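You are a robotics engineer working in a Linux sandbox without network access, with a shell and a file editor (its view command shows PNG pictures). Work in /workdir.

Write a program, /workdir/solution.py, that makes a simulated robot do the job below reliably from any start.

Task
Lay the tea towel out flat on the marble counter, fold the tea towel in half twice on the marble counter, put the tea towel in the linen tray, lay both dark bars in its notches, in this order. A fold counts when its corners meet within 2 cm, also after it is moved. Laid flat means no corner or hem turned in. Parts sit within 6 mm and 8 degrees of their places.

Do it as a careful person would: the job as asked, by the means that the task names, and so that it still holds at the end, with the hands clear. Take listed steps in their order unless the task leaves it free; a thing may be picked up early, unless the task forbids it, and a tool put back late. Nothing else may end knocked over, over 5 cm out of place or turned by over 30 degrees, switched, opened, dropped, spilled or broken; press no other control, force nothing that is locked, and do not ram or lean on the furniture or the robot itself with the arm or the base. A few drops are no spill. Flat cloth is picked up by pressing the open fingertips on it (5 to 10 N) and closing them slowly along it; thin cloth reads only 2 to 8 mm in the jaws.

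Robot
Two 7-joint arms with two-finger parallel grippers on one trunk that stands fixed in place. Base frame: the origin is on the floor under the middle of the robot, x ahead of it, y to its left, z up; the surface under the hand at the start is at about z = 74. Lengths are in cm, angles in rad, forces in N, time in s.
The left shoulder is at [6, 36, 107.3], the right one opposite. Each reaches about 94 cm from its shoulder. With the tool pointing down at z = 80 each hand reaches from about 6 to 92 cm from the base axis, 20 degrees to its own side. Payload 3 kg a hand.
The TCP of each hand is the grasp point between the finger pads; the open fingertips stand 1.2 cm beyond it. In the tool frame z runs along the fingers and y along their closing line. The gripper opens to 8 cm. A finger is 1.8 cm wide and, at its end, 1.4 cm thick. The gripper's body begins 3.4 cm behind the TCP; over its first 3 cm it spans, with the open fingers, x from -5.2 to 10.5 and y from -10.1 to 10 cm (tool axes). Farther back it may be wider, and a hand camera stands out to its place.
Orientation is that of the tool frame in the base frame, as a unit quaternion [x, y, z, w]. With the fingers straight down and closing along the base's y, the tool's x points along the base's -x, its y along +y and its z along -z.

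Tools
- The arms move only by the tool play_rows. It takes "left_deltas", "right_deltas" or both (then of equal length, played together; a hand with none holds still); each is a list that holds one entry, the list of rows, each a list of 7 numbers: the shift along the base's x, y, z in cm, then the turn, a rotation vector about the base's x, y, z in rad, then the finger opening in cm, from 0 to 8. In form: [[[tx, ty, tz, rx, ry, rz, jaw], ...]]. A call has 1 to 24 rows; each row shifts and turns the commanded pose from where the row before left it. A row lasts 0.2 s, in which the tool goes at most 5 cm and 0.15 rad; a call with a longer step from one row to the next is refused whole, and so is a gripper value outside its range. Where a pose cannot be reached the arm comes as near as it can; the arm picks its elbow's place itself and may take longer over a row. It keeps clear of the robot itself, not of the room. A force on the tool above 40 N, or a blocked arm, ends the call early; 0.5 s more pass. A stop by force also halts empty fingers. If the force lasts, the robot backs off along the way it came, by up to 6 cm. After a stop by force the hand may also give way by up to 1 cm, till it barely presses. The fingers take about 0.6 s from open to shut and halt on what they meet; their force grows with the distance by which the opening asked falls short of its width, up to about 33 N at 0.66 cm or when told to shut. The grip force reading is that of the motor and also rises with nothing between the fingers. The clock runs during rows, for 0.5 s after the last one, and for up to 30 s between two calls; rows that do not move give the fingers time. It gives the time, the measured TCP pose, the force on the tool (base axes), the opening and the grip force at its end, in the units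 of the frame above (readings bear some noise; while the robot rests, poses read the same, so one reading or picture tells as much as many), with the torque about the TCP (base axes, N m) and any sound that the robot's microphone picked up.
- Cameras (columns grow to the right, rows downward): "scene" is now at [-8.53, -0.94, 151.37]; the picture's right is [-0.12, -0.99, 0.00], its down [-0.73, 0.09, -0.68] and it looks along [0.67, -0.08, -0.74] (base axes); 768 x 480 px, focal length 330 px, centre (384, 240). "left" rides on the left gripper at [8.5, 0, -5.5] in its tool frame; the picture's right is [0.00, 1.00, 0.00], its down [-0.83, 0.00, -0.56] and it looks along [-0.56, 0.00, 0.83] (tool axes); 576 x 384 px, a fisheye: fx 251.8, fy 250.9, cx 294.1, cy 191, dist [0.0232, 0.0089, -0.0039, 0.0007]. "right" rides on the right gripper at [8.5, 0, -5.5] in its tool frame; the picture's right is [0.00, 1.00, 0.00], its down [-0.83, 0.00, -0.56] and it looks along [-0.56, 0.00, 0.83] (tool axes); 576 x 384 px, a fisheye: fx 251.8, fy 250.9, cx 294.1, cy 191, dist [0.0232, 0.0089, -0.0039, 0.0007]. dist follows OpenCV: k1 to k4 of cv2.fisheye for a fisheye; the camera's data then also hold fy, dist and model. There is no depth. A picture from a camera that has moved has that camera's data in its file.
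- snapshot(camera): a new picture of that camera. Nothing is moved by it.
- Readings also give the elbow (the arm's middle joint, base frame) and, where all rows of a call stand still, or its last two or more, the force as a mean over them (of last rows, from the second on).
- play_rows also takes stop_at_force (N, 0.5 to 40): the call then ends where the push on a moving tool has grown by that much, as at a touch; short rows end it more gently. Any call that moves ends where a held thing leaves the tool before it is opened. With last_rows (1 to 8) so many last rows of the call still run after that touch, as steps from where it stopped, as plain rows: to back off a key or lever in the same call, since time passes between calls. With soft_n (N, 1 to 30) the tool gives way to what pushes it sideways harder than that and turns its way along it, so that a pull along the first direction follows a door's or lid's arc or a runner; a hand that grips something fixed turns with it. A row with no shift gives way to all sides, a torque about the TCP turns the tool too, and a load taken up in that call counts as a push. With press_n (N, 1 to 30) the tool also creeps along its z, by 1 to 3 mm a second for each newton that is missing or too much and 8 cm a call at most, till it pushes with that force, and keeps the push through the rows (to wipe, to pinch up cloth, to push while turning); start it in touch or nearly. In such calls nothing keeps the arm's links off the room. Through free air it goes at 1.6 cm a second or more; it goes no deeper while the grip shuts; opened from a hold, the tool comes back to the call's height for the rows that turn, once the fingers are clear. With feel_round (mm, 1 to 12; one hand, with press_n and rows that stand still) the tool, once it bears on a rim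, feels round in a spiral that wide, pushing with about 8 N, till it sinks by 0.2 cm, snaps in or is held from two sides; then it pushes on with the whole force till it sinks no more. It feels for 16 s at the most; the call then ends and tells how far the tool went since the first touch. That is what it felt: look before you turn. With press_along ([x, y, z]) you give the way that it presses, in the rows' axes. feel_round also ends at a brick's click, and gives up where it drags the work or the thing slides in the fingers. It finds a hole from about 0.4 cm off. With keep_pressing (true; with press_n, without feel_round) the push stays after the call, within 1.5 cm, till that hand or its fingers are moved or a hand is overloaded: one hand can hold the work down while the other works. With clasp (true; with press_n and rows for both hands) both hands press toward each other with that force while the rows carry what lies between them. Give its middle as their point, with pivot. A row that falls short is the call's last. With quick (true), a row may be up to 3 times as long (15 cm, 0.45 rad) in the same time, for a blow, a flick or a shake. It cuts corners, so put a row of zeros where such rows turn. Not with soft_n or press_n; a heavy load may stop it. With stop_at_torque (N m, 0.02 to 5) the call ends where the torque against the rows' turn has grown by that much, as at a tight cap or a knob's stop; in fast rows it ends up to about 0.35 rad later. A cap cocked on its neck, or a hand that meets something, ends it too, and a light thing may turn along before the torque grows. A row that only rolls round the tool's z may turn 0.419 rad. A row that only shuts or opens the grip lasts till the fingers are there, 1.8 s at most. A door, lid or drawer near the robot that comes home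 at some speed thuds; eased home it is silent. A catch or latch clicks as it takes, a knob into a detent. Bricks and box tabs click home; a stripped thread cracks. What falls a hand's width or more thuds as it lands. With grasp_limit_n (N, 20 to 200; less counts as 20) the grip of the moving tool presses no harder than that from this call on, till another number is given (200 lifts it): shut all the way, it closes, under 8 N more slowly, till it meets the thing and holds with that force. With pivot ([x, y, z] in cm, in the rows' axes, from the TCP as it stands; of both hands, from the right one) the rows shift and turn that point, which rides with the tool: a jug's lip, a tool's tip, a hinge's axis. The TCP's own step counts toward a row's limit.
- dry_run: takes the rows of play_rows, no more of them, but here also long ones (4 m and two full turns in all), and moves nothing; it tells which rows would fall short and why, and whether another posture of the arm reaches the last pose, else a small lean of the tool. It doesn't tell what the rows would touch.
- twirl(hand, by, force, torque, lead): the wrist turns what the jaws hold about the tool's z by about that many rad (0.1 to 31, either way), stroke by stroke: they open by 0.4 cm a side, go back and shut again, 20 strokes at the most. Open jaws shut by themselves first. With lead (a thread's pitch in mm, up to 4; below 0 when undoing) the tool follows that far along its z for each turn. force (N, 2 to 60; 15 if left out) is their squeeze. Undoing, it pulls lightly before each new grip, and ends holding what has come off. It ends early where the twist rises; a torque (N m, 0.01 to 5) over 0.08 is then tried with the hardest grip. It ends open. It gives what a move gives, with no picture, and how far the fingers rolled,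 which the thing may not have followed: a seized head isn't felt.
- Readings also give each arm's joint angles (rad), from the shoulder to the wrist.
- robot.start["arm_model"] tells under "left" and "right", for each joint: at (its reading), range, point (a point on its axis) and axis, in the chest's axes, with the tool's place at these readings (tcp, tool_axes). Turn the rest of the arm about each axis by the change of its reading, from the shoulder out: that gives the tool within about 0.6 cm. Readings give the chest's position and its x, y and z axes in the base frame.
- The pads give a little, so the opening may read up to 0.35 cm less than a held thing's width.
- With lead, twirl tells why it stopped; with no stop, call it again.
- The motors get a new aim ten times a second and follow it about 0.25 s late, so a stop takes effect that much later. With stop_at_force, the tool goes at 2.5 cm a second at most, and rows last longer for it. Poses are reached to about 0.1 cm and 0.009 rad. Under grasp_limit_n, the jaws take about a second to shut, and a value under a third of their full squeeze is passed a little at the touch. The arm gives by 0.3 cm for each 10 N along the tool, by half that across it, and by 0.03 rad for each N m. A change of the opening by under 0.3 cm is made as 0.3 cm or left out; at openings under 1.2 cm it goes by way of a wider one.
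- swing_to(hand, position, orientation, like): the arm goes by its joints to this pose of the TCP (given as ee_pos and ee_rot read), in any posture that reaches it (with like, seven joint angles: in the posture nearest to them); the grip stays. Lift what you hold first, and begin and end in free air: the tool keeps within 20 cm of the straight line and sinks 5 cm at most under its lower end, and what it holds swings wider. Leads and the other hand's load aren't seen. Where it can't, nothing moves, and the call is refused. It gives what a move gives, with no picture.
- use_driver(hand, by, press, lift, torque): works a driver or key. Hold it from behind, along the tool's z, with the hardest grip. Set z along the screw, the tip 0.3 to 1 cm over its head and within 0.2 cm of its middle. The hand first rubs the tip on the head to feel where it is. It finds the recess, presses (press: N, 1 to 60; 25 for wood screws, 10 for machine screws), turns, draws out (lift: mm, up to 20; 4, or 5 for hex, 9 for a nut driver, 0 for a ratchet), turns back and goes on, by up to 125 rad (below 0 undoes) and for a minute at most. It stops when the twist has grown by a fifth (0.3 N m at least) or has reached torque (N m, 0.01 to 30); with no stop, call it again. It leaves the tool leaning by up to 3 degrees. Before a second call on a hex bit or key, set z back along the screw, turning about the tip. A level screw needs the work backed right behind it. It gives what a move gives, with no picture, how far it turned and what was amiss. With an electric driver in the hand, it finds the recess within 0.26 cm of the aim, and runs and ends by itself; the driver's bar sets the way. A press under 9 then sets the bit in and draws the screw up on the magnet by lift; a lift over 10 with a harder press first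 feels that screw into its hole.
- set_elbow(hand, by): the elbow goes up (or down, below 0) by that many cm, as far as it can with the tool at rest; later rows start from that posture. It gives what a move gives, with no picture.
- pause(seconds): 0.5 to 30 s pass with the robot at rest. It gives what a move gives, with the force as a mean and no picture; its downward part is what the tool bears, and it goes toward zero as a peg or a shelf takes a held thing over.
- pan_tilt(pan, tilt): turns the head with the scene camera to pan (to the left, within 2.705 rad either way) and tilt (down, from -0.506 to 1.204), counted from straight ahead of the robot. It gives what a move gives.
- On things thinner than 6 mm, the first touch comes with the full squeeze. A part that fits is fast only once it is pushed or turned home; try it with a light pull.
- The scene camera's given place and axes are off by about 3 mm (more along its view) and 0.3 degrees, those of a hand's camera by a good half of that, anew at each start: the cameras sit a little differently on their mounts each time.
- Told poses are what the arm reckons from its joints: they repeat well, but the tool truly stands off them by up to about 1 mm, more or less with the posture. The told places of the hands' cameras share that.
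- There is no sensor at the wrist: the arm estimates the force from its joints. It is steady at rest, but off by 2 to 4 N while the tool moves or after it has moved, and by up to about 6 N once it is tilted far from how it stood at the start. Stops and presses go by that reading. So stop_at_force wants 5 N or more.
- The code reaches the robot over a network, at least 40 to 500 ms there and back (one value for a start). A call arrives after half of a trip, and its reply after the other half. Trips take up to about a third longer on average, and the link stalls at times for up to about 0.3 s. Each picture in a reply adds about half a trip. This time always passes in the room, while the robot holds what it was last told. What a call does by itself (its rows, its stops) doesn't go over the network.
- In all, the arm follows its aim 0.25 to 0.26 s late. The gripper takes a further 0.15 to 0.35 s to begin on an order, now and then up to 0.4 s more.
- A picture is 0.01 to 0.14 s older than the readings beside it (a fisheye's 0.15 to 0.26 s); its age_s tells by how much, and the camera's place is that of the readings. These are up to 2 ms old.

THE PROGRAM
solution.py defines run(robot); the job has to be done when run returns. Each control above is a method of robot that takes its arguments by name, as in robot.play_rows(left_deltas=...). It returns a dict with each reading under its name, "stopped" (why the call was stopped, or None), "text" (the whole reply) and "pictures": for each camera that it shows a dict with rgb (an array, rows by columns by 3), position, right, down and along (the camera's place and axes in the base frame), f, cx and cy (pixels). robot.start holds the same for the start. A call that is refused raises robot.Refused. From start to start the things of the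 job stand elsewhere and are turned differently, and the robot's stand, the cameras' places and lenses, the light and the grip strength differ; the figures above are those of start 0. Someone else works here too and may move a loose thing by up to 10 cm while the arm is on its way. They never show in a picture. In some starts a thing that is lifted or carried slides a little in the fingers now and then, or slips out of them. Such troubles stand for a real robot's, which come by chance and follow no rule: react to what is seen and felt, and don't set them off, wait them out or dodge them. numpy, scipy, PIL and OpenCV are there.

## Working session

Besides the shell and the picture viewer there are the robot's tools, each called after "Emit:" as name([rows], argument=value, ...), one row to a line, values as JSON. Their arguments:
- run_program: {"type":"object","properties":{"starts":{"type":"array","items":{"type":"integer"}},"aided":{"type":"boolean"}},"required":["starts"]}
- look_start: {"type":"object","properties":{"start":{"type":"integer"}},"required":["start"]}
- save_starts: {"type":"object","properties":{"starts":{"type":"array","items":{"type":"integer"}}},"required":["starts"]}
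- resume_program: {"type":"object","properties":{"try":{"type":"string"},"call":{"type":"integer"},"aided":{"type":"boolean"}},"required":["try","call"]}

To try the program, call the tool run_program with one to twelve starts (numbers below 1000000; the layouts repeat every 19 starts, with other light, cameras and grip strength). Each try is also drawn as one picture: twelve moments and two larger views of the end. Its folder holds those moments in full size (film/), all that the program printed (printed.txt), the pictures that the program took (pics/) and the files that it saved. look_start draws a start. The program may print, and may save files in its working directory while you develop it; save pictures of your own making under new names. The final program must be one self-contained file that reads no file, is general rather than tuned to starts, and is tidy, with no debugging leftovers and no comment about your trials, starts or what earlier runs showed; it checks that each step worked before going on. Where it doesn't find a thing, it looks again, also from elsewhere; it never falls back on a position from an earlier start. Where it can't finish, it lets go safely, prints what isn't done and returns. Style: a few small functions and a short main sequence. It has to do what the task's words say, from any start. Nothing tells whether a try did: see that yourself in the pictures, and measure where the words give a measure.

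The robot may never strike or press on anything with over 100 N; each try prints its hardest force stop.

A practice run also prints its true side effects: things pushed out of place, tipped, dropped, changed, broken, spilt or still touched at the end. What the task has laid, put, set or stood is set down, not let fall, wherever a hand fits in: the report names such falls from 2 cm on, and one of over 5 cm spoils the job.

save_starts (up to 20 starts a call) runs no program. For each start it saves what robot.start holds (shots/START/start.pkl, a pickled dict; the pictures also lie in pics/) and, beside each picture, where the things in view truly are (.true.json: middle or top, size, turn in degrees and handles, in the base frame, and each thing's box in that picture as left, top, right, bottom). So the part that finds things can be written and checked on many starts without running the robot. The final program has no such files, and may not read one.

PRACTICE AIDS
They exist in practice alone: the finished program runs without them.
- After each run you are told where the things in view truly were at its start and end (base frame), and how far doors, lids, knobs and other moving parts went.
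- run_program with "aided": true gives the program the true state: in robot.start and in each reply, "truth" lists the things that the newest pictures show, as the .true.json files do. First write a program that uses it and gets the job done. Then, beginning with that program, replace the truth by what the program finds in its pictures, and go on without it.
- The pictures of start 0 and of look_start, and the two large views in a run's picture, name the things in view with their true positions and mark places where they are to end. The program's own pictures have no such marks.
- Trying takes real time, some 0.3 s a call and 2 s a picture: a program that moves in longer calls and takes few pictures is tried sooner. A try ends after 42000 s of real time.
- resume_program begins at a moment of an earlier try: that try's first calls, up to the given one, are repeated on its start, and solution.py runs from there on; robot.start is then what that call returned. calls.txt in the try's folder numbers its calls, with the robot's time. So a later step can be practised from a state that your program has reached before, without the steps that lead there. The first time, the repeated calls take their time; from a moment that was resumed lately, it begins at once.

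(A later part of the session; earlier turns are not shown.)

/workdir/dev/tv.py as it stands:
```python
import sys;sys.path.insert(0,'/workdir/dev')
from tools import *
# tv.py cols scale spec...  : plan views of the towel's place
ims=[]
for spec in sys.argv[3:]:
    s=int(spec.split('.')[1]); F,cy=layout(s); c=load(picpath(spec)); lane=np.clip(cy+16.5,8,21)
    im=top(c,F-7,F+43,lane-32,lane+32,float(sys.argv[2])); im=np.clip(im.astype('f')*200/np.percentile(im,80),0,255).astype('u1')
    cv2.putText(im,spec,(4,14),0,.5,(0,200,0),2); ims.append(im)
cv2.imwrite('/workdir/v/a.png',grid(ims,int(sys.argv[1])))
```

```bash
cd /workdir; python dev/swq.py 88 | sed 's/     swing/\n     swing/g' | grep -v "^$" | grep -v "\*\*" | cut -c1-130
```

```text
088_start494
   [182] U 0.78 skew 1.46 aim L +0.07 R -0.37  L [ 0.1 -0.2] R [-0.2 -0.2]
     swing  split +1.0,-1.6 mid +1.0,-0.8 low -0.1,-0.1 z [0.1 0.3 0.3 1.2]  2.2/2.2        fit 0.050 GAP 1.83
   [342] U 0.68 skew 1.48 aim L +0.24 R -0.19  L [0.3 0.3] R [0.  0.4]
     swing  split +0.1,-0.4 mid +0.0,-0.4 low +0.0,+0.5 z [0.1 0.2 0.3 0.6]  0.9/0.9        fit 0.047 GAP 0.91
     tray   split -0.5,-0.1 mid -0.1,-0.5 low +0.3,+0.2 z [0.9 1.  1.4 1.7]  0.9/1.0
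088_start500
088_start501
   [588] U 1.05 skew 1.95 aim L +0.13 R -0.46  L [-1.3  0. ] R [ 0.  -0.4]
     swing  split +1.6,-1.1 mid +1.0,-2.0 low +0.1,-0.2 z [0.1 0.2 0.3 0.4]  3.2/3.2        fit 0.049 GAP 3.21
     swing  split +1.7,-1.8 mid +1.2,-0.8 low +0.1,-0.2 z [0.1 0.2 0.4 0.9]  2.8/2.8        fit 0.050 GAP 2.3
   [807] U 1.03 skew 1.81 aim L +0.22 R -0.31  L [-1.3 -0.4] R [ 0.4 -0.5]
     swing  split +2.0,-1.7 mid +0.9,-2.1 low +0.3,-0.5 z [0.1 0.2 0.2 0.3]  3.8/3.8        fit 0.043 GAP 3.16
     swing  split +2.1,-2.3 mid +0.8,-0.9 low +0.4,-0.5 z [0.1 0.4 0.4 0.6]  3.1/3.1        fit 0.044 GAP 2.18
   [1021] U 0.98 skew 1.82 aim L +0.06 R -0.34  L [-1.7 -0.4] R [ 0.4 -0.5]
     swing  split +2.3,-1.6 mid +0.9,-2.1 low +0.4,-0.4 z [0.1 0.2 0.1 0.2]  3.9/3.9        fit 0.045 GAP 2.94
     swing  split +2.2,-1.8 mid +0.9,-0.7 low +0.4,-0.5 z [0.1 0.4 0.3 0.6]  2.8/2.9        fit 0.049 GAP 2.02
088_start502
   [241] U 0.75 skew 1.52 aim L -0.01 R -0.35  L [0.4 0.2] R [0. 0.]
     swing  split -0.2,-0.4 mid -0.4,-0.3 low +0.1,+0.2 z [0.1 0.6 0.8 1.3]  0.8/1.3        fit 0.049 GAP 1.47
     tray   split -0.6,+0.1 mid +0.0,-0.0 low +0.0,+0.0 z [0.9 1.4 1.7 2.1]  0.6/1.2
088_start503
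   [216] U 1.33 skew 1.86 aim L -0.06 R -1.58  L [0.4 0.2] R [ 0.1 -0.6]
     swing  split +0.0,-0.3 mid -0.2,+0.3 low +0.0,-0.3 z [0.1 0.3 0.5 1. ]  0.6/1.1        fit 0.056 GAP 0.69
     tray   split -0.4,+0.1 mid +0.4,-0.1 low -0.2,+0.2 z [0.9 1.1 1.5 1.9]  0.8/1.3
088_start505
   [254] U 0.88 skew 1.81 aim L -0.09 R +0.00  L [0.  0.8] R [0.  0.2]
     swing  split +0.3,+0.6 mid +0.2,+0.2 low -0.1,+0.3 z [0.1 1.  1.3 1.7]  0.7/1.6        fit 0.043 GAP 0.55
     tray   split +0.2,+0.0 mid +0.3,-0.6 low +0.3,+0.3 z [1.  1.9 2.1 2.2]  0.9/1.4
088_start507
   [170] U 0.76 skew 2.18 aim L +0.01 R -0.18  L [0.1 0.2] R [-0.2 -0.2]
     swing  split +0.3,-0.8 mid +0.4,-1.6 low +0.0,-0.1 z [0.1 0.3 0.1 1.2]  2.1/2.1        fit 0.045 GAP 1.98
     swing  split +0.6,-1.0 mid +0.7,-0.5 low +0.0,+0.0 z [0.1 0.3 0.5 1.3]  1.4/1.5        fit 0.050 GAP 1.09
     tray   split -0.9,-0.3 mid -0.2,-1.1 low -0.1,+0.0 z [0.9 1.1 1.4 2.1]  1.5/1.6
088_start509
   [952] U 0.72 skew 1.52 aim L -0.03 R -0.21  L [-1.3  1.1] R [0.4 0. ]
     swing  split +1.7,+0.6 mid +0.6,-1.1 low +0.1,+0.3 z [0.1 0.7 0.1 0.9]  1.8/2.0        fit 0.048 GAP 1.96
     swing  split +1.2,+2.9 mid +0.2,+1.7 low +0.1,+0.2 z [0.1 0.7 0.6 1.2]  3.3/3.3        fit 0.055 GAP 0.77
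     tray   split +1.6,-1.1 mid +2.1,-0.7 low -0.1,+0.1 z [0.9 1.9 1.4 1.6]  3.3/3.3
088_start510
   [167] U 1.14 skew 1.87 aim L -0.18 R -0.42  L [-0.2  0. ] R [ 0.2 -0.5]
     swing  split +0.9,-1.3 mid +0.3,-0.6 low +0.1,-0.1 z [0.3 0.6 0.1 0.9]  1.6/1.8        fit 0.049 GAP 1.23
     tray   split -1.3,-0.5 mid -0.1,-0.7 low -0.2,+0.1 z [1.2 1.4 1.  1.9]  1.4/1.7
088_start514
   [198] U 0.91 skew 1.54 aim L -0.08 R -0.53  L [-1.2 -0.3] R [ 0.1 -1.2]
     swing  split +1.5,-1.7 mid +0.5,-1.2 low +0.2,-0.8 z [0.1 0.1 0.4 1.2]  2.8/2.8        fit 0.051 GAP 1.82
   [983] U 1.36 skew 1.62 aim L -0.06 R -0.27  L [-0.1  1.9] R [-1.4  1. ]
     swing  split +0.1,+1.4 mid -1.3,+1.4 low -1.5,+0.9 z [0.1 0.2 0.1 1. ]  3.3/3.3        fit 0.047 GAP 1.16
     tray   split +0.7,+0.2 mid +1.7,+0.9 low +0.9,+1.5 z [0.9 1.  1.1 2.2]  3.1/3.1
088_start520
   [231] U 0.88 skew 1.69 aim L +0.23 R -0.28  L [0.3 0.3] R [-0.2 -0.2]
     swing  split +0.3,-1.0 mid +0.2,+0.1 low +0.0,-0.1 z [0.1 0.3 0.7 1.6]  1.0/1.7        fit 0.055 GAP 1.48
     tray   split -1.1,-0.2 mid +0.1,-0.3 low -0.1,-0.1 z [0.9 1.  1.6 2.2]  1.1/1.5
088_start539
   [189] U 1.22 skew 1.69 aim L +0.02 R -0.50  L [0.3 0. ] R [-0.6 -0.3]
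     swing  split +0.5,-1.2 mid +0.1,-0.0 low -0.3,-0.1 z [0.1 0.3 0.7 1.2]  1.3/1.4        fit 0.052 GAP 1.19
     tray   split -1.1,-0.6 mid +0.0,+0.4 low +0.2,-0.2 z [0.9 1.  1.1 1.8]  1.3/1.4
```

```bash
cd /workdir; python dev/tv.py 4 6.6 88.500.267 88.500.285 88.500.315 88.500.363 88.500.394 88.500.505 88.500.535 88.500.677 88.514.106 88.514.160 88.514.190 88.514.331; grep "fit_sheet" runs/088_start500/log.txt | cut -c1-125
```

```text
   fit_sheet U 3.76 skew -0.89 std 0.060 flaw 0.22 tips [0.4,1.4,0.0,-0.8] sides [46.2,31.2,46.1,35.4] quad [[42.3,30.9],[44.
   fit_sheet U 1.59 skew -0.66 std 0.059 flaw 0.19 tips [0.2,0.9,-0.2,-0.7] sides [46.0,33.4,45.9,35.6] quad [[42.1,30.6],[44
   fit_sheet U 1.72 skew -0.82 std 0.059 flaw 0.20 tips [0.2,1.1,-0.1,-0.5] sides [45.8,33.3,45.7,35.3] quad [[42.6,31.4],[43
   fit_sheet U 1.70 skew -0.82 std 0.059 flaw 0.20 tips [0.2,1.0,-0.2,-0.6] sides [45.9,33.3,46.0,35.2] quad [[42.7,31.2],[44
   fit_sheet U 3.90 skew -1.69 std 0.065 flaw 0.27 tips [-0.0,1.8,0.6,-0.6] sides [46.2,31.1,45.6,34.9] quad [[42.6,31.1],[44
   fit_sheet U 2.22 skew -1.10 std 0.060 flaw 0.23 tips [-0.1,1.0,0.2,-0.6] sides [46.0,32.8,45.9,35.4] quad [[42.3,31.1],[43
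   fit_sheet U 2.03 skew -1.10 std 0.060 flaw 0.22 tips [-0.1,1.1,0.2,-0.5] sides [45.7,33.0,45.9,35.4] quad [[42.0,31.0],[44
   fit_sheet U 2.85 skew -1.46 std 0.069 flaw 0.36 tips [-0.3,1.2,0.2,-0.3] sides [45.6,32.2,45.8,35.5] quad [[41.6,30.1],[42
   fit_sheet U 1.53 skew -1.08 std 0.060 flaw 0.33 tips [-0.2,0.9,0.2,-0.3] sides [45.9,33.5,45.6,35.3] quad [[42.4,31.4],[43
   fit_sheet U 1.65 skew -1.10 std 0.060 flaw 0.35 tips [-0.2,0.9,0.2,-0.3] sides [45.7,33.3,45.6,35.4] quad [[42.4,31.2],[43
   fit_sheet U 3.56 skew -1.62 std 0.071 flaw 0.27 tips [0.4,2.0,0.1,-0.3] sides [46.1,31.4,45.6,34.7] quad [[41.9,29.9],[43.
   fit_sheet U 1.41 skew -1.04 std 0.059 flaw 0.26 tips [-0.1,0.9,0.1,-0.3] sides [46.1,33.6,45.6,35.3] quad [[42.4,31.3],[43
   fit_sheet U 1.49 skew -1.18 std 0.061 flaw 0.27 tips [-0.2,1.0,0.1,-0.3] sides [46.0,33.5,45.3,35.2] quad [[42.6,31.5],[43
   fit_sheet U 2.93 skew -1.27 std 0.063 flaw 0.30 tips [-0.1,1.1,0.3,-0.2] sides [46.7,32.1,45.7,34.9] quad [[42.8,31.1],[43
   fit_sheet U 1.20 skew -1.03 std 0.058 flaw 0.23 tips [-0.2,0.7,0.0,-0.2] sides [46.2,33.8,45.6,35.3] quad [[42.0,31.2],[43Traceback (most recent call last):
  File "/workdir/dev/tv.py", line 6, in <module>
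    s=int(spec.split('.')[1]); F,cy=layout(s); c=load(picpath(spec)); lane=np.clip(cy+16.5,8,21)
                                                      ~~~~~~~^^^^^^
  File "/workdir/dev/tools.py", line 38, in picpath
    return ps[len(ps)-len(looks)+looks.index(c)]
                                 ~~~~~~~~~~~^^^
ValueError: 394 is not in list
```

View /workdir/v/a.png

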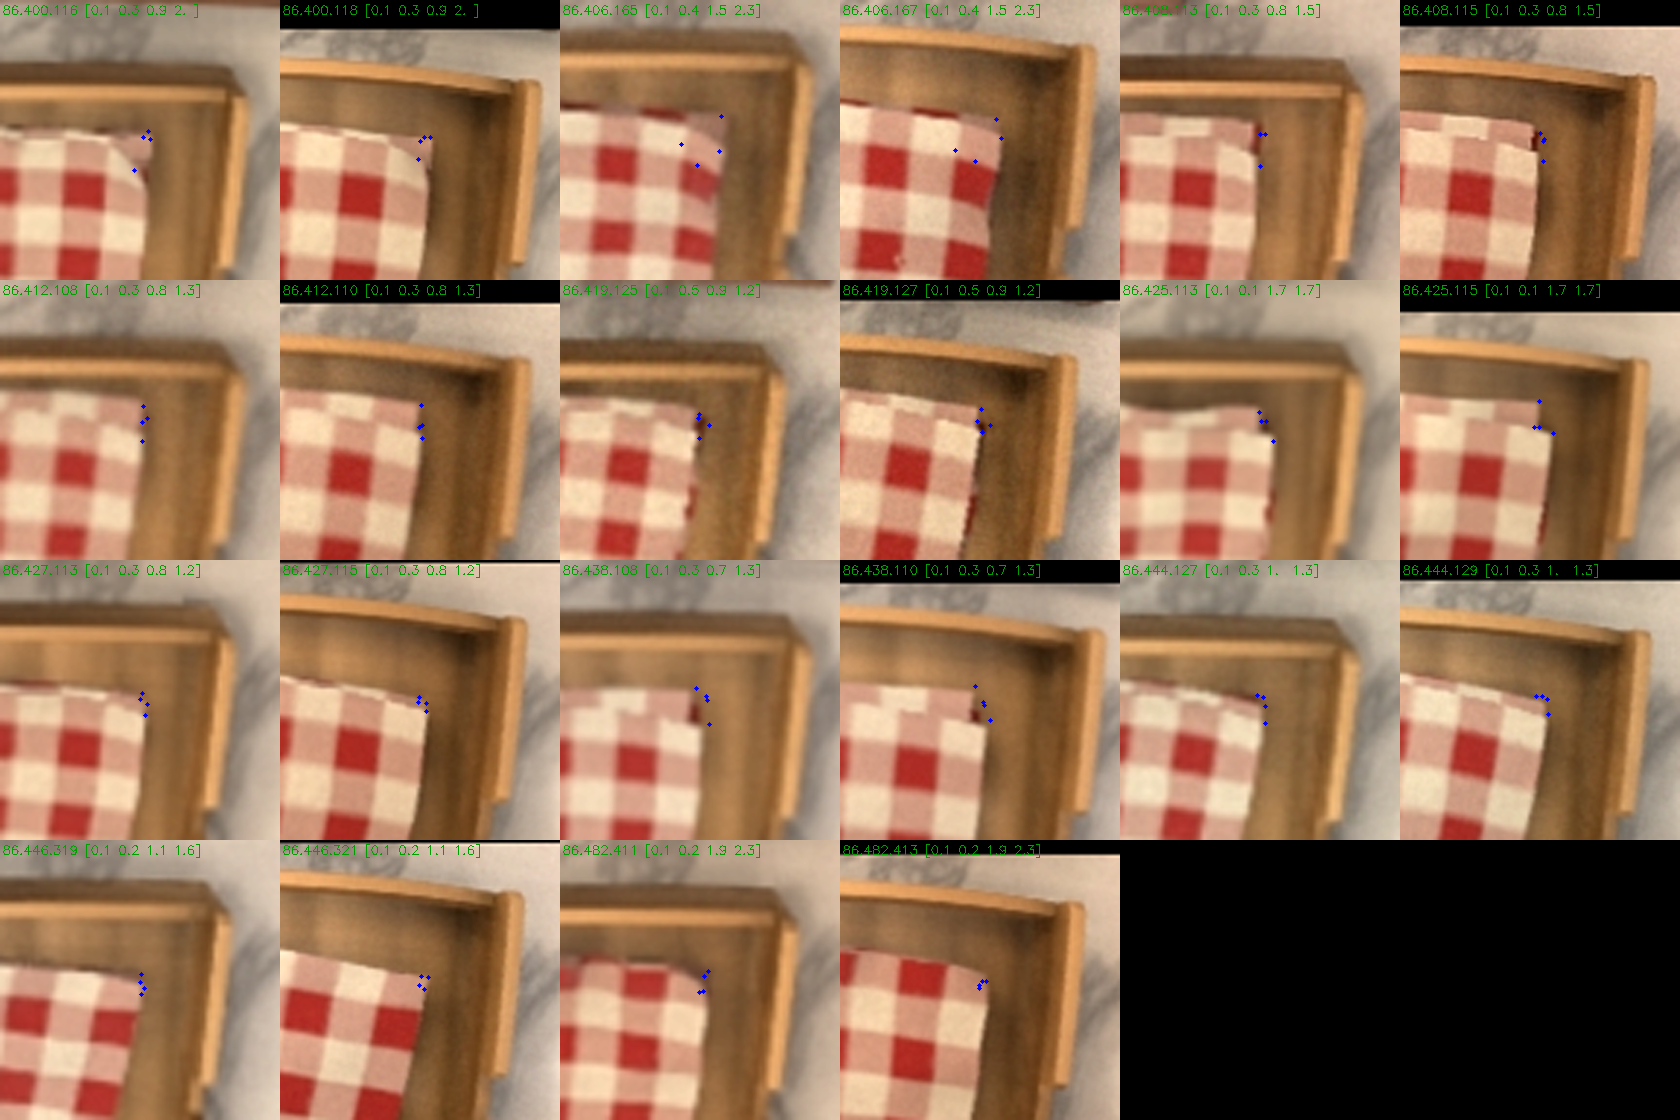

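```bash
cd /workdir; sed -n 30,42p dev/tools.py; ls runs/088_start500/pics | wc -l; grep -c "look" runs/088_start500/log.txt; for s in 500 514; do grep -A1 "overview>view>move" runs/088_start$s/log.txt | grep look | cut -d' ' -f1 | tr '\n' ' '; echo; done
```

```text
    ims=[cv2.copyMakeBorder(i,0,h-i.shape[0],0,w-i.shape[1],0) for i in ims]
    while len(ims)%n: ims.append(ims[0]*0)
    return np.vstack([np.hstack(ims[i:i+n]) for i in range(0,len(ims),n)])
def picpath(spec):
    """'14.1.8' -> picture of call 8 in run 14, start 1"""
    r,s,c=map(int,spec.split('.')); d=f'/workdir/runs/{r:03d}_start{s}'
    looks=[int(l.split()[0]) for l in open(d+'/log.txt') if '>look ' in l or ' look ' in l]
    ps=sorted((p for p in glob.glob(d.replace('/runs/','/keep/')+'/pics/*.png') if not os.path.basename(p).startswith('000')),key=lambda p:int(os.path.basename(p).split('_')[0]))
    return ps[len(ps)-len(looks)+looks.index(c)]
def true_corners(spec):
    r,s,c=map(int,spec.split('.')); T=None; seen=False
    for l in open(f'/workdir/runs/{r:03d}_start{s}/log.txt'):
        if l[0].isdigit():
166
84
12 51 59 87 128 159 190 225 267 285 300 315 363 378 393 430 460 505 520 535 583 599 614 662 677 
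12 54 63 90 106 159 175 190 203 229 259 289 331 349 358 367 
```

```bash
cd /workdir; python dev/tv.py 4 6.6 88.500.267 88.500.285 88.500.315 88.500.363 88.500.393 88.500.505 88.500.535 88.500.677 88.514.106 88.514.159 88.514.190 88.514.331
```

```text
(no output)
```

View /workdir/v/a.png

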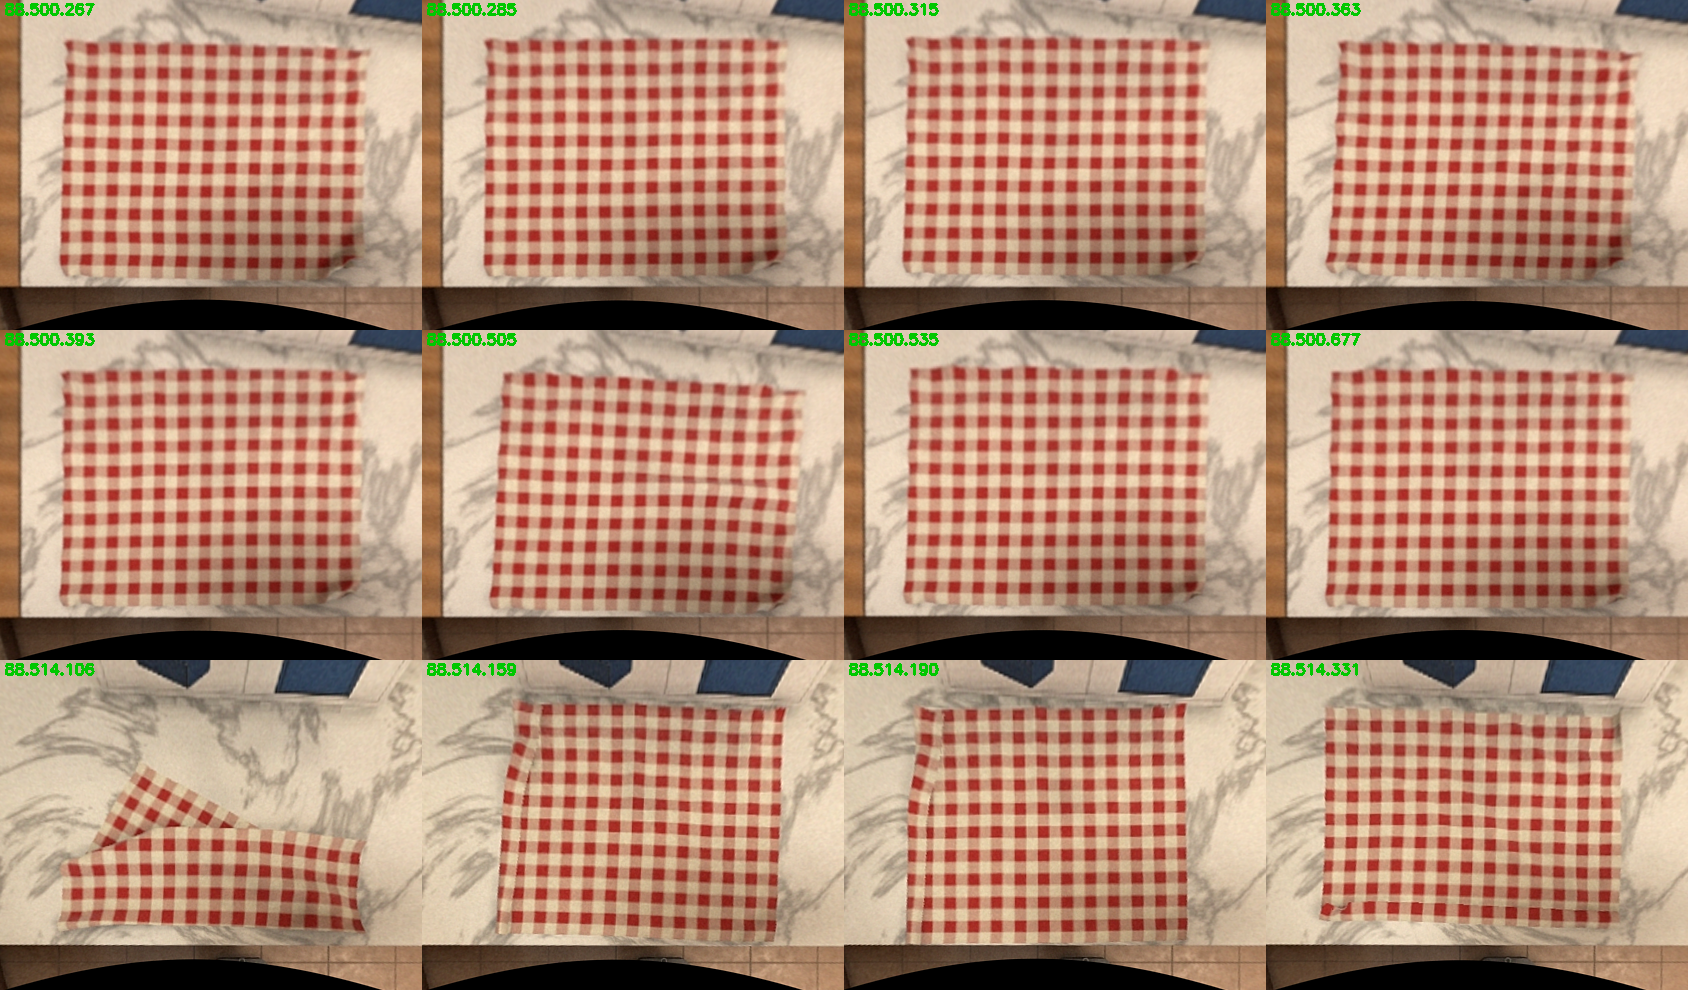

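```bash
cd /workdir; for r in 82 83 84; do python dev/story.py $r 22; done | sed 's/[0-9]*tail:/t:/g; s/ [0-9]*:\([LR]\)/ \1/g; s/@[0-9]*//g; s/pack[0-9]*=/p/g; s/tray[0-9]*=/T/g; s/{The towel lies folded }//' | cut -c1-520
```

```text
s323 [1243] Lc0(2,0.38) ~ t:Rc2(4,0.18) △ Rc1(1,0.29) LAY U1.32(0.98) SMOOTH U0.89(1.0) U0.84(0.94) F1 L0.5R0.54 F2 {its corners do not mee} L0.69R0.66 LAY U5.87(0.89) FLAP Lc1(2,0.46) ~ ~ t:Rc0(6,0.26) △ DRAW Lc0(2,0.38) ~ t:Rc2(2,0.5) △ Rc1(2,0.48) LAY p56.9 DRAW FLAP Lc0(1,0.54) ~ t:Rc2(2,0.3) △ Lc3(1,0.19) ~ t:Rc1(4,0.21) △ Lc0(1,0.19) ~ t:Rc2(1,0.98) △ under Lc1(2,0.26) ~ t:Rc3(2,0.3) △ under {towel is not laid flat} Lc0(2,0.27) ~ t:Rc2(1,1.09) △ under Lc3(2,0.26) ~ t:Rc1(5,0.51) △ p40.8 Lc0(2,0.42) ~ t:Rc2(2,
s324 [0] Lc0(1,0.2) ~ t:Rc2(1,0.26) △ Rc1(2,0.4) LAY U1.69(0.94) SMOOTH U0.91(0.97) U1.40(0.94) DRAW Lc0(2,0.26)Rc1(2,0.26) LAY p57.0 U0.64(0.99) U1.04(0.95) F1 L0.23R0.23 F2 STOW p1.4 p2.4 T1.6 
s325 [1124] Lc0(2,0.44) ~ t:Rc2(1,0.65) △ Lc3(1,0.24) ~ t:Rc1(1,0.24) △ Rc2(2,0.24) LAY U1.61(0.99) SMOOTH U1.80(1.0) DRAW Lc3(1,0.65)Rc2(2,0.24) LAY U1.57(1.0) SMOOTH U1.79(1.0) DRAW Lc3(1,0.95) ~ t:Rc1(2,0.27) △ Rc2(2,0.48) LAY {towel is not laid flat} p56.6 U1.27(0.98) SMOOTH U1.36(0.98) DRAW Lc3(1,0.95)Rc2(2,0.24) LAY U1.16(0.98) SMOOTH U1.32(1.0) DRAW Lc3(1,0.24) ~ t:Rc1(1,0.44) △ Rc2(2,0.24) LAY p57.3 U1.56(0.98) SMOOTH U1.56(0.99) DRAW Lc3(1,0.95)Rc2(2,0.37) LAY {towel is not laid flat} U1.49(0.99) SMOOTH U1
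s326 [0] Lc0(1,0.21) ~ t:Rc2(4,0.66) △ Rc1(1,0.24) LAY U0.81(0.99) U0.97(0.95) F1 L0.21R0.45 F2 STOW p1.7 p2.3 T1.9 
s328 [0] Lc0(2,0.28) ~ t:Rc2(3,0.78) △ Rc1(2,0.25) LAY U0.63(0.99) U0.61(0.95) F1 L0.2R0.4 F2 STOW p1.2 p1.7 T1.4 
s330 [0] DRAW Lc0(2,0.22) ~ t:Rc2(3,0.25) △ DRAW Lc3(2,0.14) ~ t:Rc1(4,0.48) △ Rc2(1,0.22) LAY U1.06(0.97) U1.06(0.96) F1 L0.22R0.42 F2 STOW p2.6 p2.8 T2.2 
s332 [568] DRAW Lc0(2,0.27) ~ t:Rc2(4,0.2) △ Rc1(1,0.27) LAY U0.58(0.94) SQUARE U1.64(0.94) SMOOTH U1.08(0.95) U1.40(0.91) SMOOTH U1.11(0.93) {towel is not laid flat} U1.04(0.93) SMOOTH p56.1 U0.84(0.94) U1.00(0.93) U1.25(0.93) SMOOTH U1.30(0.94) U1.21(0.93) F1 L0.27R0.39 F2 {its corners do not mee} L0.0R0.35 L0.23 LAY U1.38(0.95) SMOOTH U0.38(0.97) SQUARE U0.71(0.95) U1.50(0.91) SMOOTH U0.76(0.94) U1.17(0.94) {towel is not laid flat} {towel is not folded an}
s334 [0] Lc0(2,0.18) ~ t:Rc2(2,0.18) △ Rc1(2,0.22) LAY U0.83(0.98) U0.65(0.95) F1 L0.26R0.26 F2 STOW p1.1 p1.6 T1.3 
s336 [0] Lc0(1,0.23) ~ t:Rc2(3,0.26) △ Rc1(2,0.26) LAY U0.76(0.98) U0.77(0.96) F1 L0.23R0.38 F2 STOW p1.8 p2.3 T1.8 
s338 [0] Lc0(1,0.68) ~ t:Rc2(4,0.0) t:Rc2(3,0.0) t:Rc2(2,0.0) t:Rc2(3,0.0) !47: the force on the tool t:Rc2(3,0.0) !51: the force on the tool t:Rc2(4,0.0) !58: the force on the tool t:Rc2(3,0.0) !62: the force on the tool t:Rc2(4,0.0) !66: the force on the tool t:Rc2(4,0.0) ~ t:Rc1(2,0.3) △ DRAW Lc3(1,0.23) ~ t:Rc1(5,0.36) △ Rc2(1,0.2) LAY U1.28(0.98) SMOOTH U1.31(0.99) DRAW Lc3(1,0.36)Rc2(1,0.2) LAY U1.25(0.98) U1.23(0.98) F1 L0.38R0.45 F2 STOW p2.5 p2.4 T1.9 
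s339 [0] Lc0(2,0.24) ~ t:Rc2(1,0.42) △ Rc1(2,0.26) LAY U0.85(0.99) U0.89(0.94) F1 L0.22R0.26 F2 {its corners do not mee} L0.24R0.24 LAY U3.43(0.9) DRAW Lc0(2,0.76) ~ t:Rc2(1,0.32) △ Rc1(2,0.24) LAY U2.86(0.95) SMOOTH U0.84(1.0) U0.80(0.96) F1 L0.22R0.22 F2 STOW p1.4 p1.6 T1.3 
s341 [0] Lc0(2,0.53) ~ t:Rc2(3,0.26) △ Rc1(2,0.22) LAY U0.67(0.98) U1.05(0.94) F1 L0.46R0.46 F2 {its corners do not mee} L0.43R0.46 LAY DRAW !121: the held thing left t Lc0(2,0.36) ~ t:Rc2(2,0.55) △ Lc3(1,0.38) ~ t:Rc1(2,0.62) △ Rc2(2,0.24) LAY U1.21(0.99) SMOOTH U1.32(0.99) DRAW Lc3(1,0.22)Rc2(2,0.24) LAY U1.04(1.0) U1.00(0.95) F1 L0.55R0.43 F2 STOW p1.6 p1.7 T1.5 
s342 [0] Lc0(2,0.45) ~ t:Rc2(3,0.61) △ Rc1(2,0.26) LAY U0.70(0.98) U0.73(0.95) F1 L0.46R0.51 F2 STOW p2.3 p2.3 T2.3 
s343 [0] Lc0(2,0.16) ~ t:Rc2(4,0.54) △ Rc1(1,0.16) LAY U0.81(0.97) U0.98(0.95) U1.14(0.95) F1 L0.2R0.28 F2 STOW p1.6 p1.8 T1.6 
s344 [0] Lc0(2,0.21) ~ t:Rc2(3,0.53) △ Lc3(2,0.23) ~ !58: the held thing left t t:Rc1(2,0.51) △ Rc2(2,0.23) LAY U1.01(0.98) U1.02(0.94) F1 L0.25R0.37 F2 STOW p1.5 p2.1 T1.1 
s345 [0] Lc0(2,0.23) ~ t:Rc1(2,0.96) △ Lc3(1,0.53) ~ t:Rc1(1,0.69) △ Rc2(1,0.23) LAY U0.67(0.97) U0.66(0.96) F1 L0.56R0.59 F2 STOW p2.4 p2.2 T2.3 
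s346 [0] Lc0(2,0.25) ~ t:Rc2(2,0.81) △ Rc1(2,0.34) LAY U0.85(0.98) U0.86(0.97) U0.82(0.96) F1 L0.62R0.22 F2 STOW p1.7 p1.7 T1.6 
s347 [0] Lc0(2,0.23) ~ t:Rc2(3,0.3) △ Rc1(2,0.23) LAY U0.79(0.98) U0.74(0.95) F1 L0.27R0.23 F2 STOW p1.1 p1.6 T1.2 
s348 [0] Lc0(1,0.0) Lc0(0,0.17) ~ t:Rc2(4,0.7) △ Rc1(1,0.61) LAY U0.77(0.97) U1.35(0.95) SMOOTH U0.58(0.97) U0.60(0.96) U0.59(0.96) F1 L0.46R0.61 F2 STOW p1.5 p2.0 T1.5 
s351 [0] DRAW Lc0(2,0.29) ~ t:Rc2(3,0.39) △ DRAW Lc3(1,0.2) ~ !68: the held thing left t t:Rc1(3,0.68) △ Rc2(2,0.24) LAY U0.35(0.95) U0.41(0.93) F1 L0.23R0.23 F2 STOW p2.1 p2.8 p2.6 T1.4 
s354 [0] DRAW Lc0(2,0.41) ~ t:Rc2(4,0.31) △ Rc1(2,0.31) LAY U0.68(0.98) U0.86(0.96) F1 L0.2R0.27 F2 STOW p2.4 p2.5 p2.4 T2.2 
s355 [565] Lc0(1,0.23) ~ t:Rc2(4,0.59) △ Rc1(1,0.26) LAY U3.66(0.92) SMOOTH U3.67(0.91) Lc0(2,0.46)Rc1(1,0.26) LAY U2.15(0.94) SMOOTH U3.47(0.91) Lc0(2,0.23) ~ t:Rc2(3,0.49) △ Rc1(1,0.26) LAY U2.63(0.93) SMOOTH U2.15(0.91) Lc0(2,0.46)Rc1(1,0.26) LAY U2.21(0.95) SMOOTH U2.49(0.9) Lc0(2,0.23) ~ t:Rc2(3,0.49) △ Rc1(1,0.23) LAY {towel is not laid flat} {towel is not folded an}
s357 [0] Lc0(2,0.22) ~ t:Rc2(8,0.59) △ Rc1(2,0.25) LAY U0.76(0.97) U0.69(0.95) U0.70(0.95) F1 L0.66R0.46 F2 STOW p1.7 p1.7 T1.9 
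s359 [0] DRAW Lc0(2,0.23) ~ t:Rc2(3,0.83) △ Rc1(2,0.29) LAY U0.52(0.98) U0.74(0.95) F1 L0.44R0.21 F2 STOW p1.3 p1.7 T1.1 
s361 [270] Lc0(2,0.36) ~ t:Rc2(3,0.65) △ Rc1(1,0.23) LAY U0.70(0.98) U1.01(0.95) F1 L0.42R0.52 F2 STOW p1.5 p2.1 T1.8 p1.8 
s362 [316] Lc0(2,0.23) ~ t:Rc2(4,0.27) △ Lc3(2,0.23) ~ t:Rc1(5,0.49) △ Rc2(2,0.23) LAY U0.64(0.98) U0.68(0.96) F1 L0.23R0.23 F2 STOW p1.9 p2.3 T1.8 p1.8 
s364 [462] Lc0(1,0.65) ~ t:Rc2(3,0.36) △ Rc1(2,0.58) LAY U1.08(0.98) SMOOTH U0.96(0.98) U0.69(0.95) F1 L0.22R0.4 F2 {its corners do not mee} L0.25R0.4 LAY U0.57(0.98) U0.73(0.96) F1 L0.32R0.54 F2 STOW p1.5 p1.6 T1.4 p1.4 
s366 [323] Lc0(2,0.58) ~ t:Rc2(3,0.54) △ Rc1(2,0.26) LAY U1.78(0.96) SMOOTH U0.73(0.99) U0.73(0.95) F1 L0.22R0.22 F2 STOW p1.2 p1.5 T1.3 p1.3 
s367 [585] FLAP Lc1(5,0.57) ~ ~ t:Rc3(1,0.78) △ Lc3(1,0.22) ~ t:Rc1(2,0.29) !70: the force on the tool △ under Lc0(2,0.35) ~ t:Rc2(3,0.25) △ Rc1(1,0.42) LAY U0.89(0.99) U0.90(0.95) F1 L0.41R0.24 F2 {its corners do not mee} L0.32R0.24 LAY U0.71(0.99) U0.70(0.96) SQUARE U0.74(0.97) U0.72(0.97) F1 L0.22R0.41 F2 STOW p2.1 p2.6 T2.0 p2.0 
s368 [2135] DRAW Lc0(2,0.24) ~ t:Rc2(3,0.7) △ Lc3(1,0.32) ~ t:Rc2(5,0.45) △ U8.47(0.82) DRAW Lc3(1,0.35) ~ t:Rc1(3,0.38) △ Rc2(1,0.77) LAY U7.36(0.87) SMOOTH U5.34(0.88) DRAW Lc3(1,0.21) ~ t:Rc1(3,0.84) △ FLAP Lc3(1,0.35) !188: the force on the tool ~ ~ t:Rc2(4,0.28) △ U9.00(0.72) FLAP Lc3(1,0.45) ~ t:Rc1(0,0.49) △ Lc0(2,0.24) ~ t:Rc2(5,0.77) △ p48.0 FLAP Lc0(2,0.59) ~ t:Rc2(3,0.98) △ {towel is not laid flat} FLAP Lc2(3,0.32) ~ ~ t:Rc3(4,0.88) △ FLAP Lc2(4,0.88) ~ t:Rc0(4,1.08) △ Lc3(2,1.15) ~ t:Rc1(5,0.42) △ p45.4
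s370 [272] DRAW Lc0(2,0.26) ~ t:Rc2(3,0.78) △ Rc1(2,0.3) LAY U1.31(0.93) U1.22(0.93) F1 L0.45R0.35 F2 STOW p1.1 p1.7 T1.4 p1.4 
s371 [394] Lc0(2,0.25) ~ t:Rc2(3,0.62) △ Lc3(1,0.65) ~ t:Rc1(3,0.4) △ Rc2(2,0.25) LAY U0.70(1.0) U0.91(0.96) F1 L0.43R0.28 F2 STOW p1.4 p1.6 T1.2 p1.2 
s374 [356] Lc0(2,0.23) ~ t:Rc2(3,1.19) △ Lc3(2,0.46) ~ t:Rc1(3,0.52) △ Rc2(1,0.26) LAY U0.61(1.0) U0.82(0.95) SQUARE U0.64(0.96) U0.66(0.95) F1 L0.55R0.46 F2 STOW p1.8 p2.0 T1.6 p1.6 
s375 [324] DRAW Lc0(2,0.4) ~ t:Rc2(3,0.32) △ Rc1(2,0.36) LAY U2.18(0.97) SMOOTH U0.72(0.98) U1.00(0.95) F1 L0.24R0.24 F2 STOW p1.8 p2.2 T1.8 p1.8 
s376 [298] Lc0(2,0.24) ~ t:Rc2(3,0.32) △ Rc1(1,0.34) LAY U0.95(0.98) U0.83(0.94) SQUARE U1.22(0.96) U0.69(0.95) F1 L0.21R0.46 F2 STOW p1.6 p2.1 T1.1 p1.1 
s393 [313] Lc0(1,0.23) ~ t:Rc2(4,0.43) △ Rc1(2,0.26) LAY U0.74(0.99) SQUARE U0.79(0.99) U0.90(0.95) F1 L0.65R0.6 F2 STOW p1.8 p2.1 T1.6 p1.6 
```

```bash
cd /workdir && ls && wc -l src/*.py && cat dev/build.sh
```

```text
__pycache__
dev
keep
old
pics
runs
sheet_old.txt
shots
solution.py
src
start0
v
   61 src/p0_head.py
  326 src/p1_see.py
  144 src/p2_things.py
  202 src/p3_move.py
  336 src/p4_towel.py
  199 src/p5_fold.py
  112 src/p6_bars.py
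 1380 total
#!/bin/bash
# build.sh [experiment]  -> solution.py ; "final" leaves the wrapper out
cd /workdir
if [ "$1" = final ]; then cat src/p*.py > solution.py; else cat src/p*.py dev/spy.py ${1:+dev/$1.py} > solution.py; fi
python -m py_compile solution.py && wc -l solution.py
```

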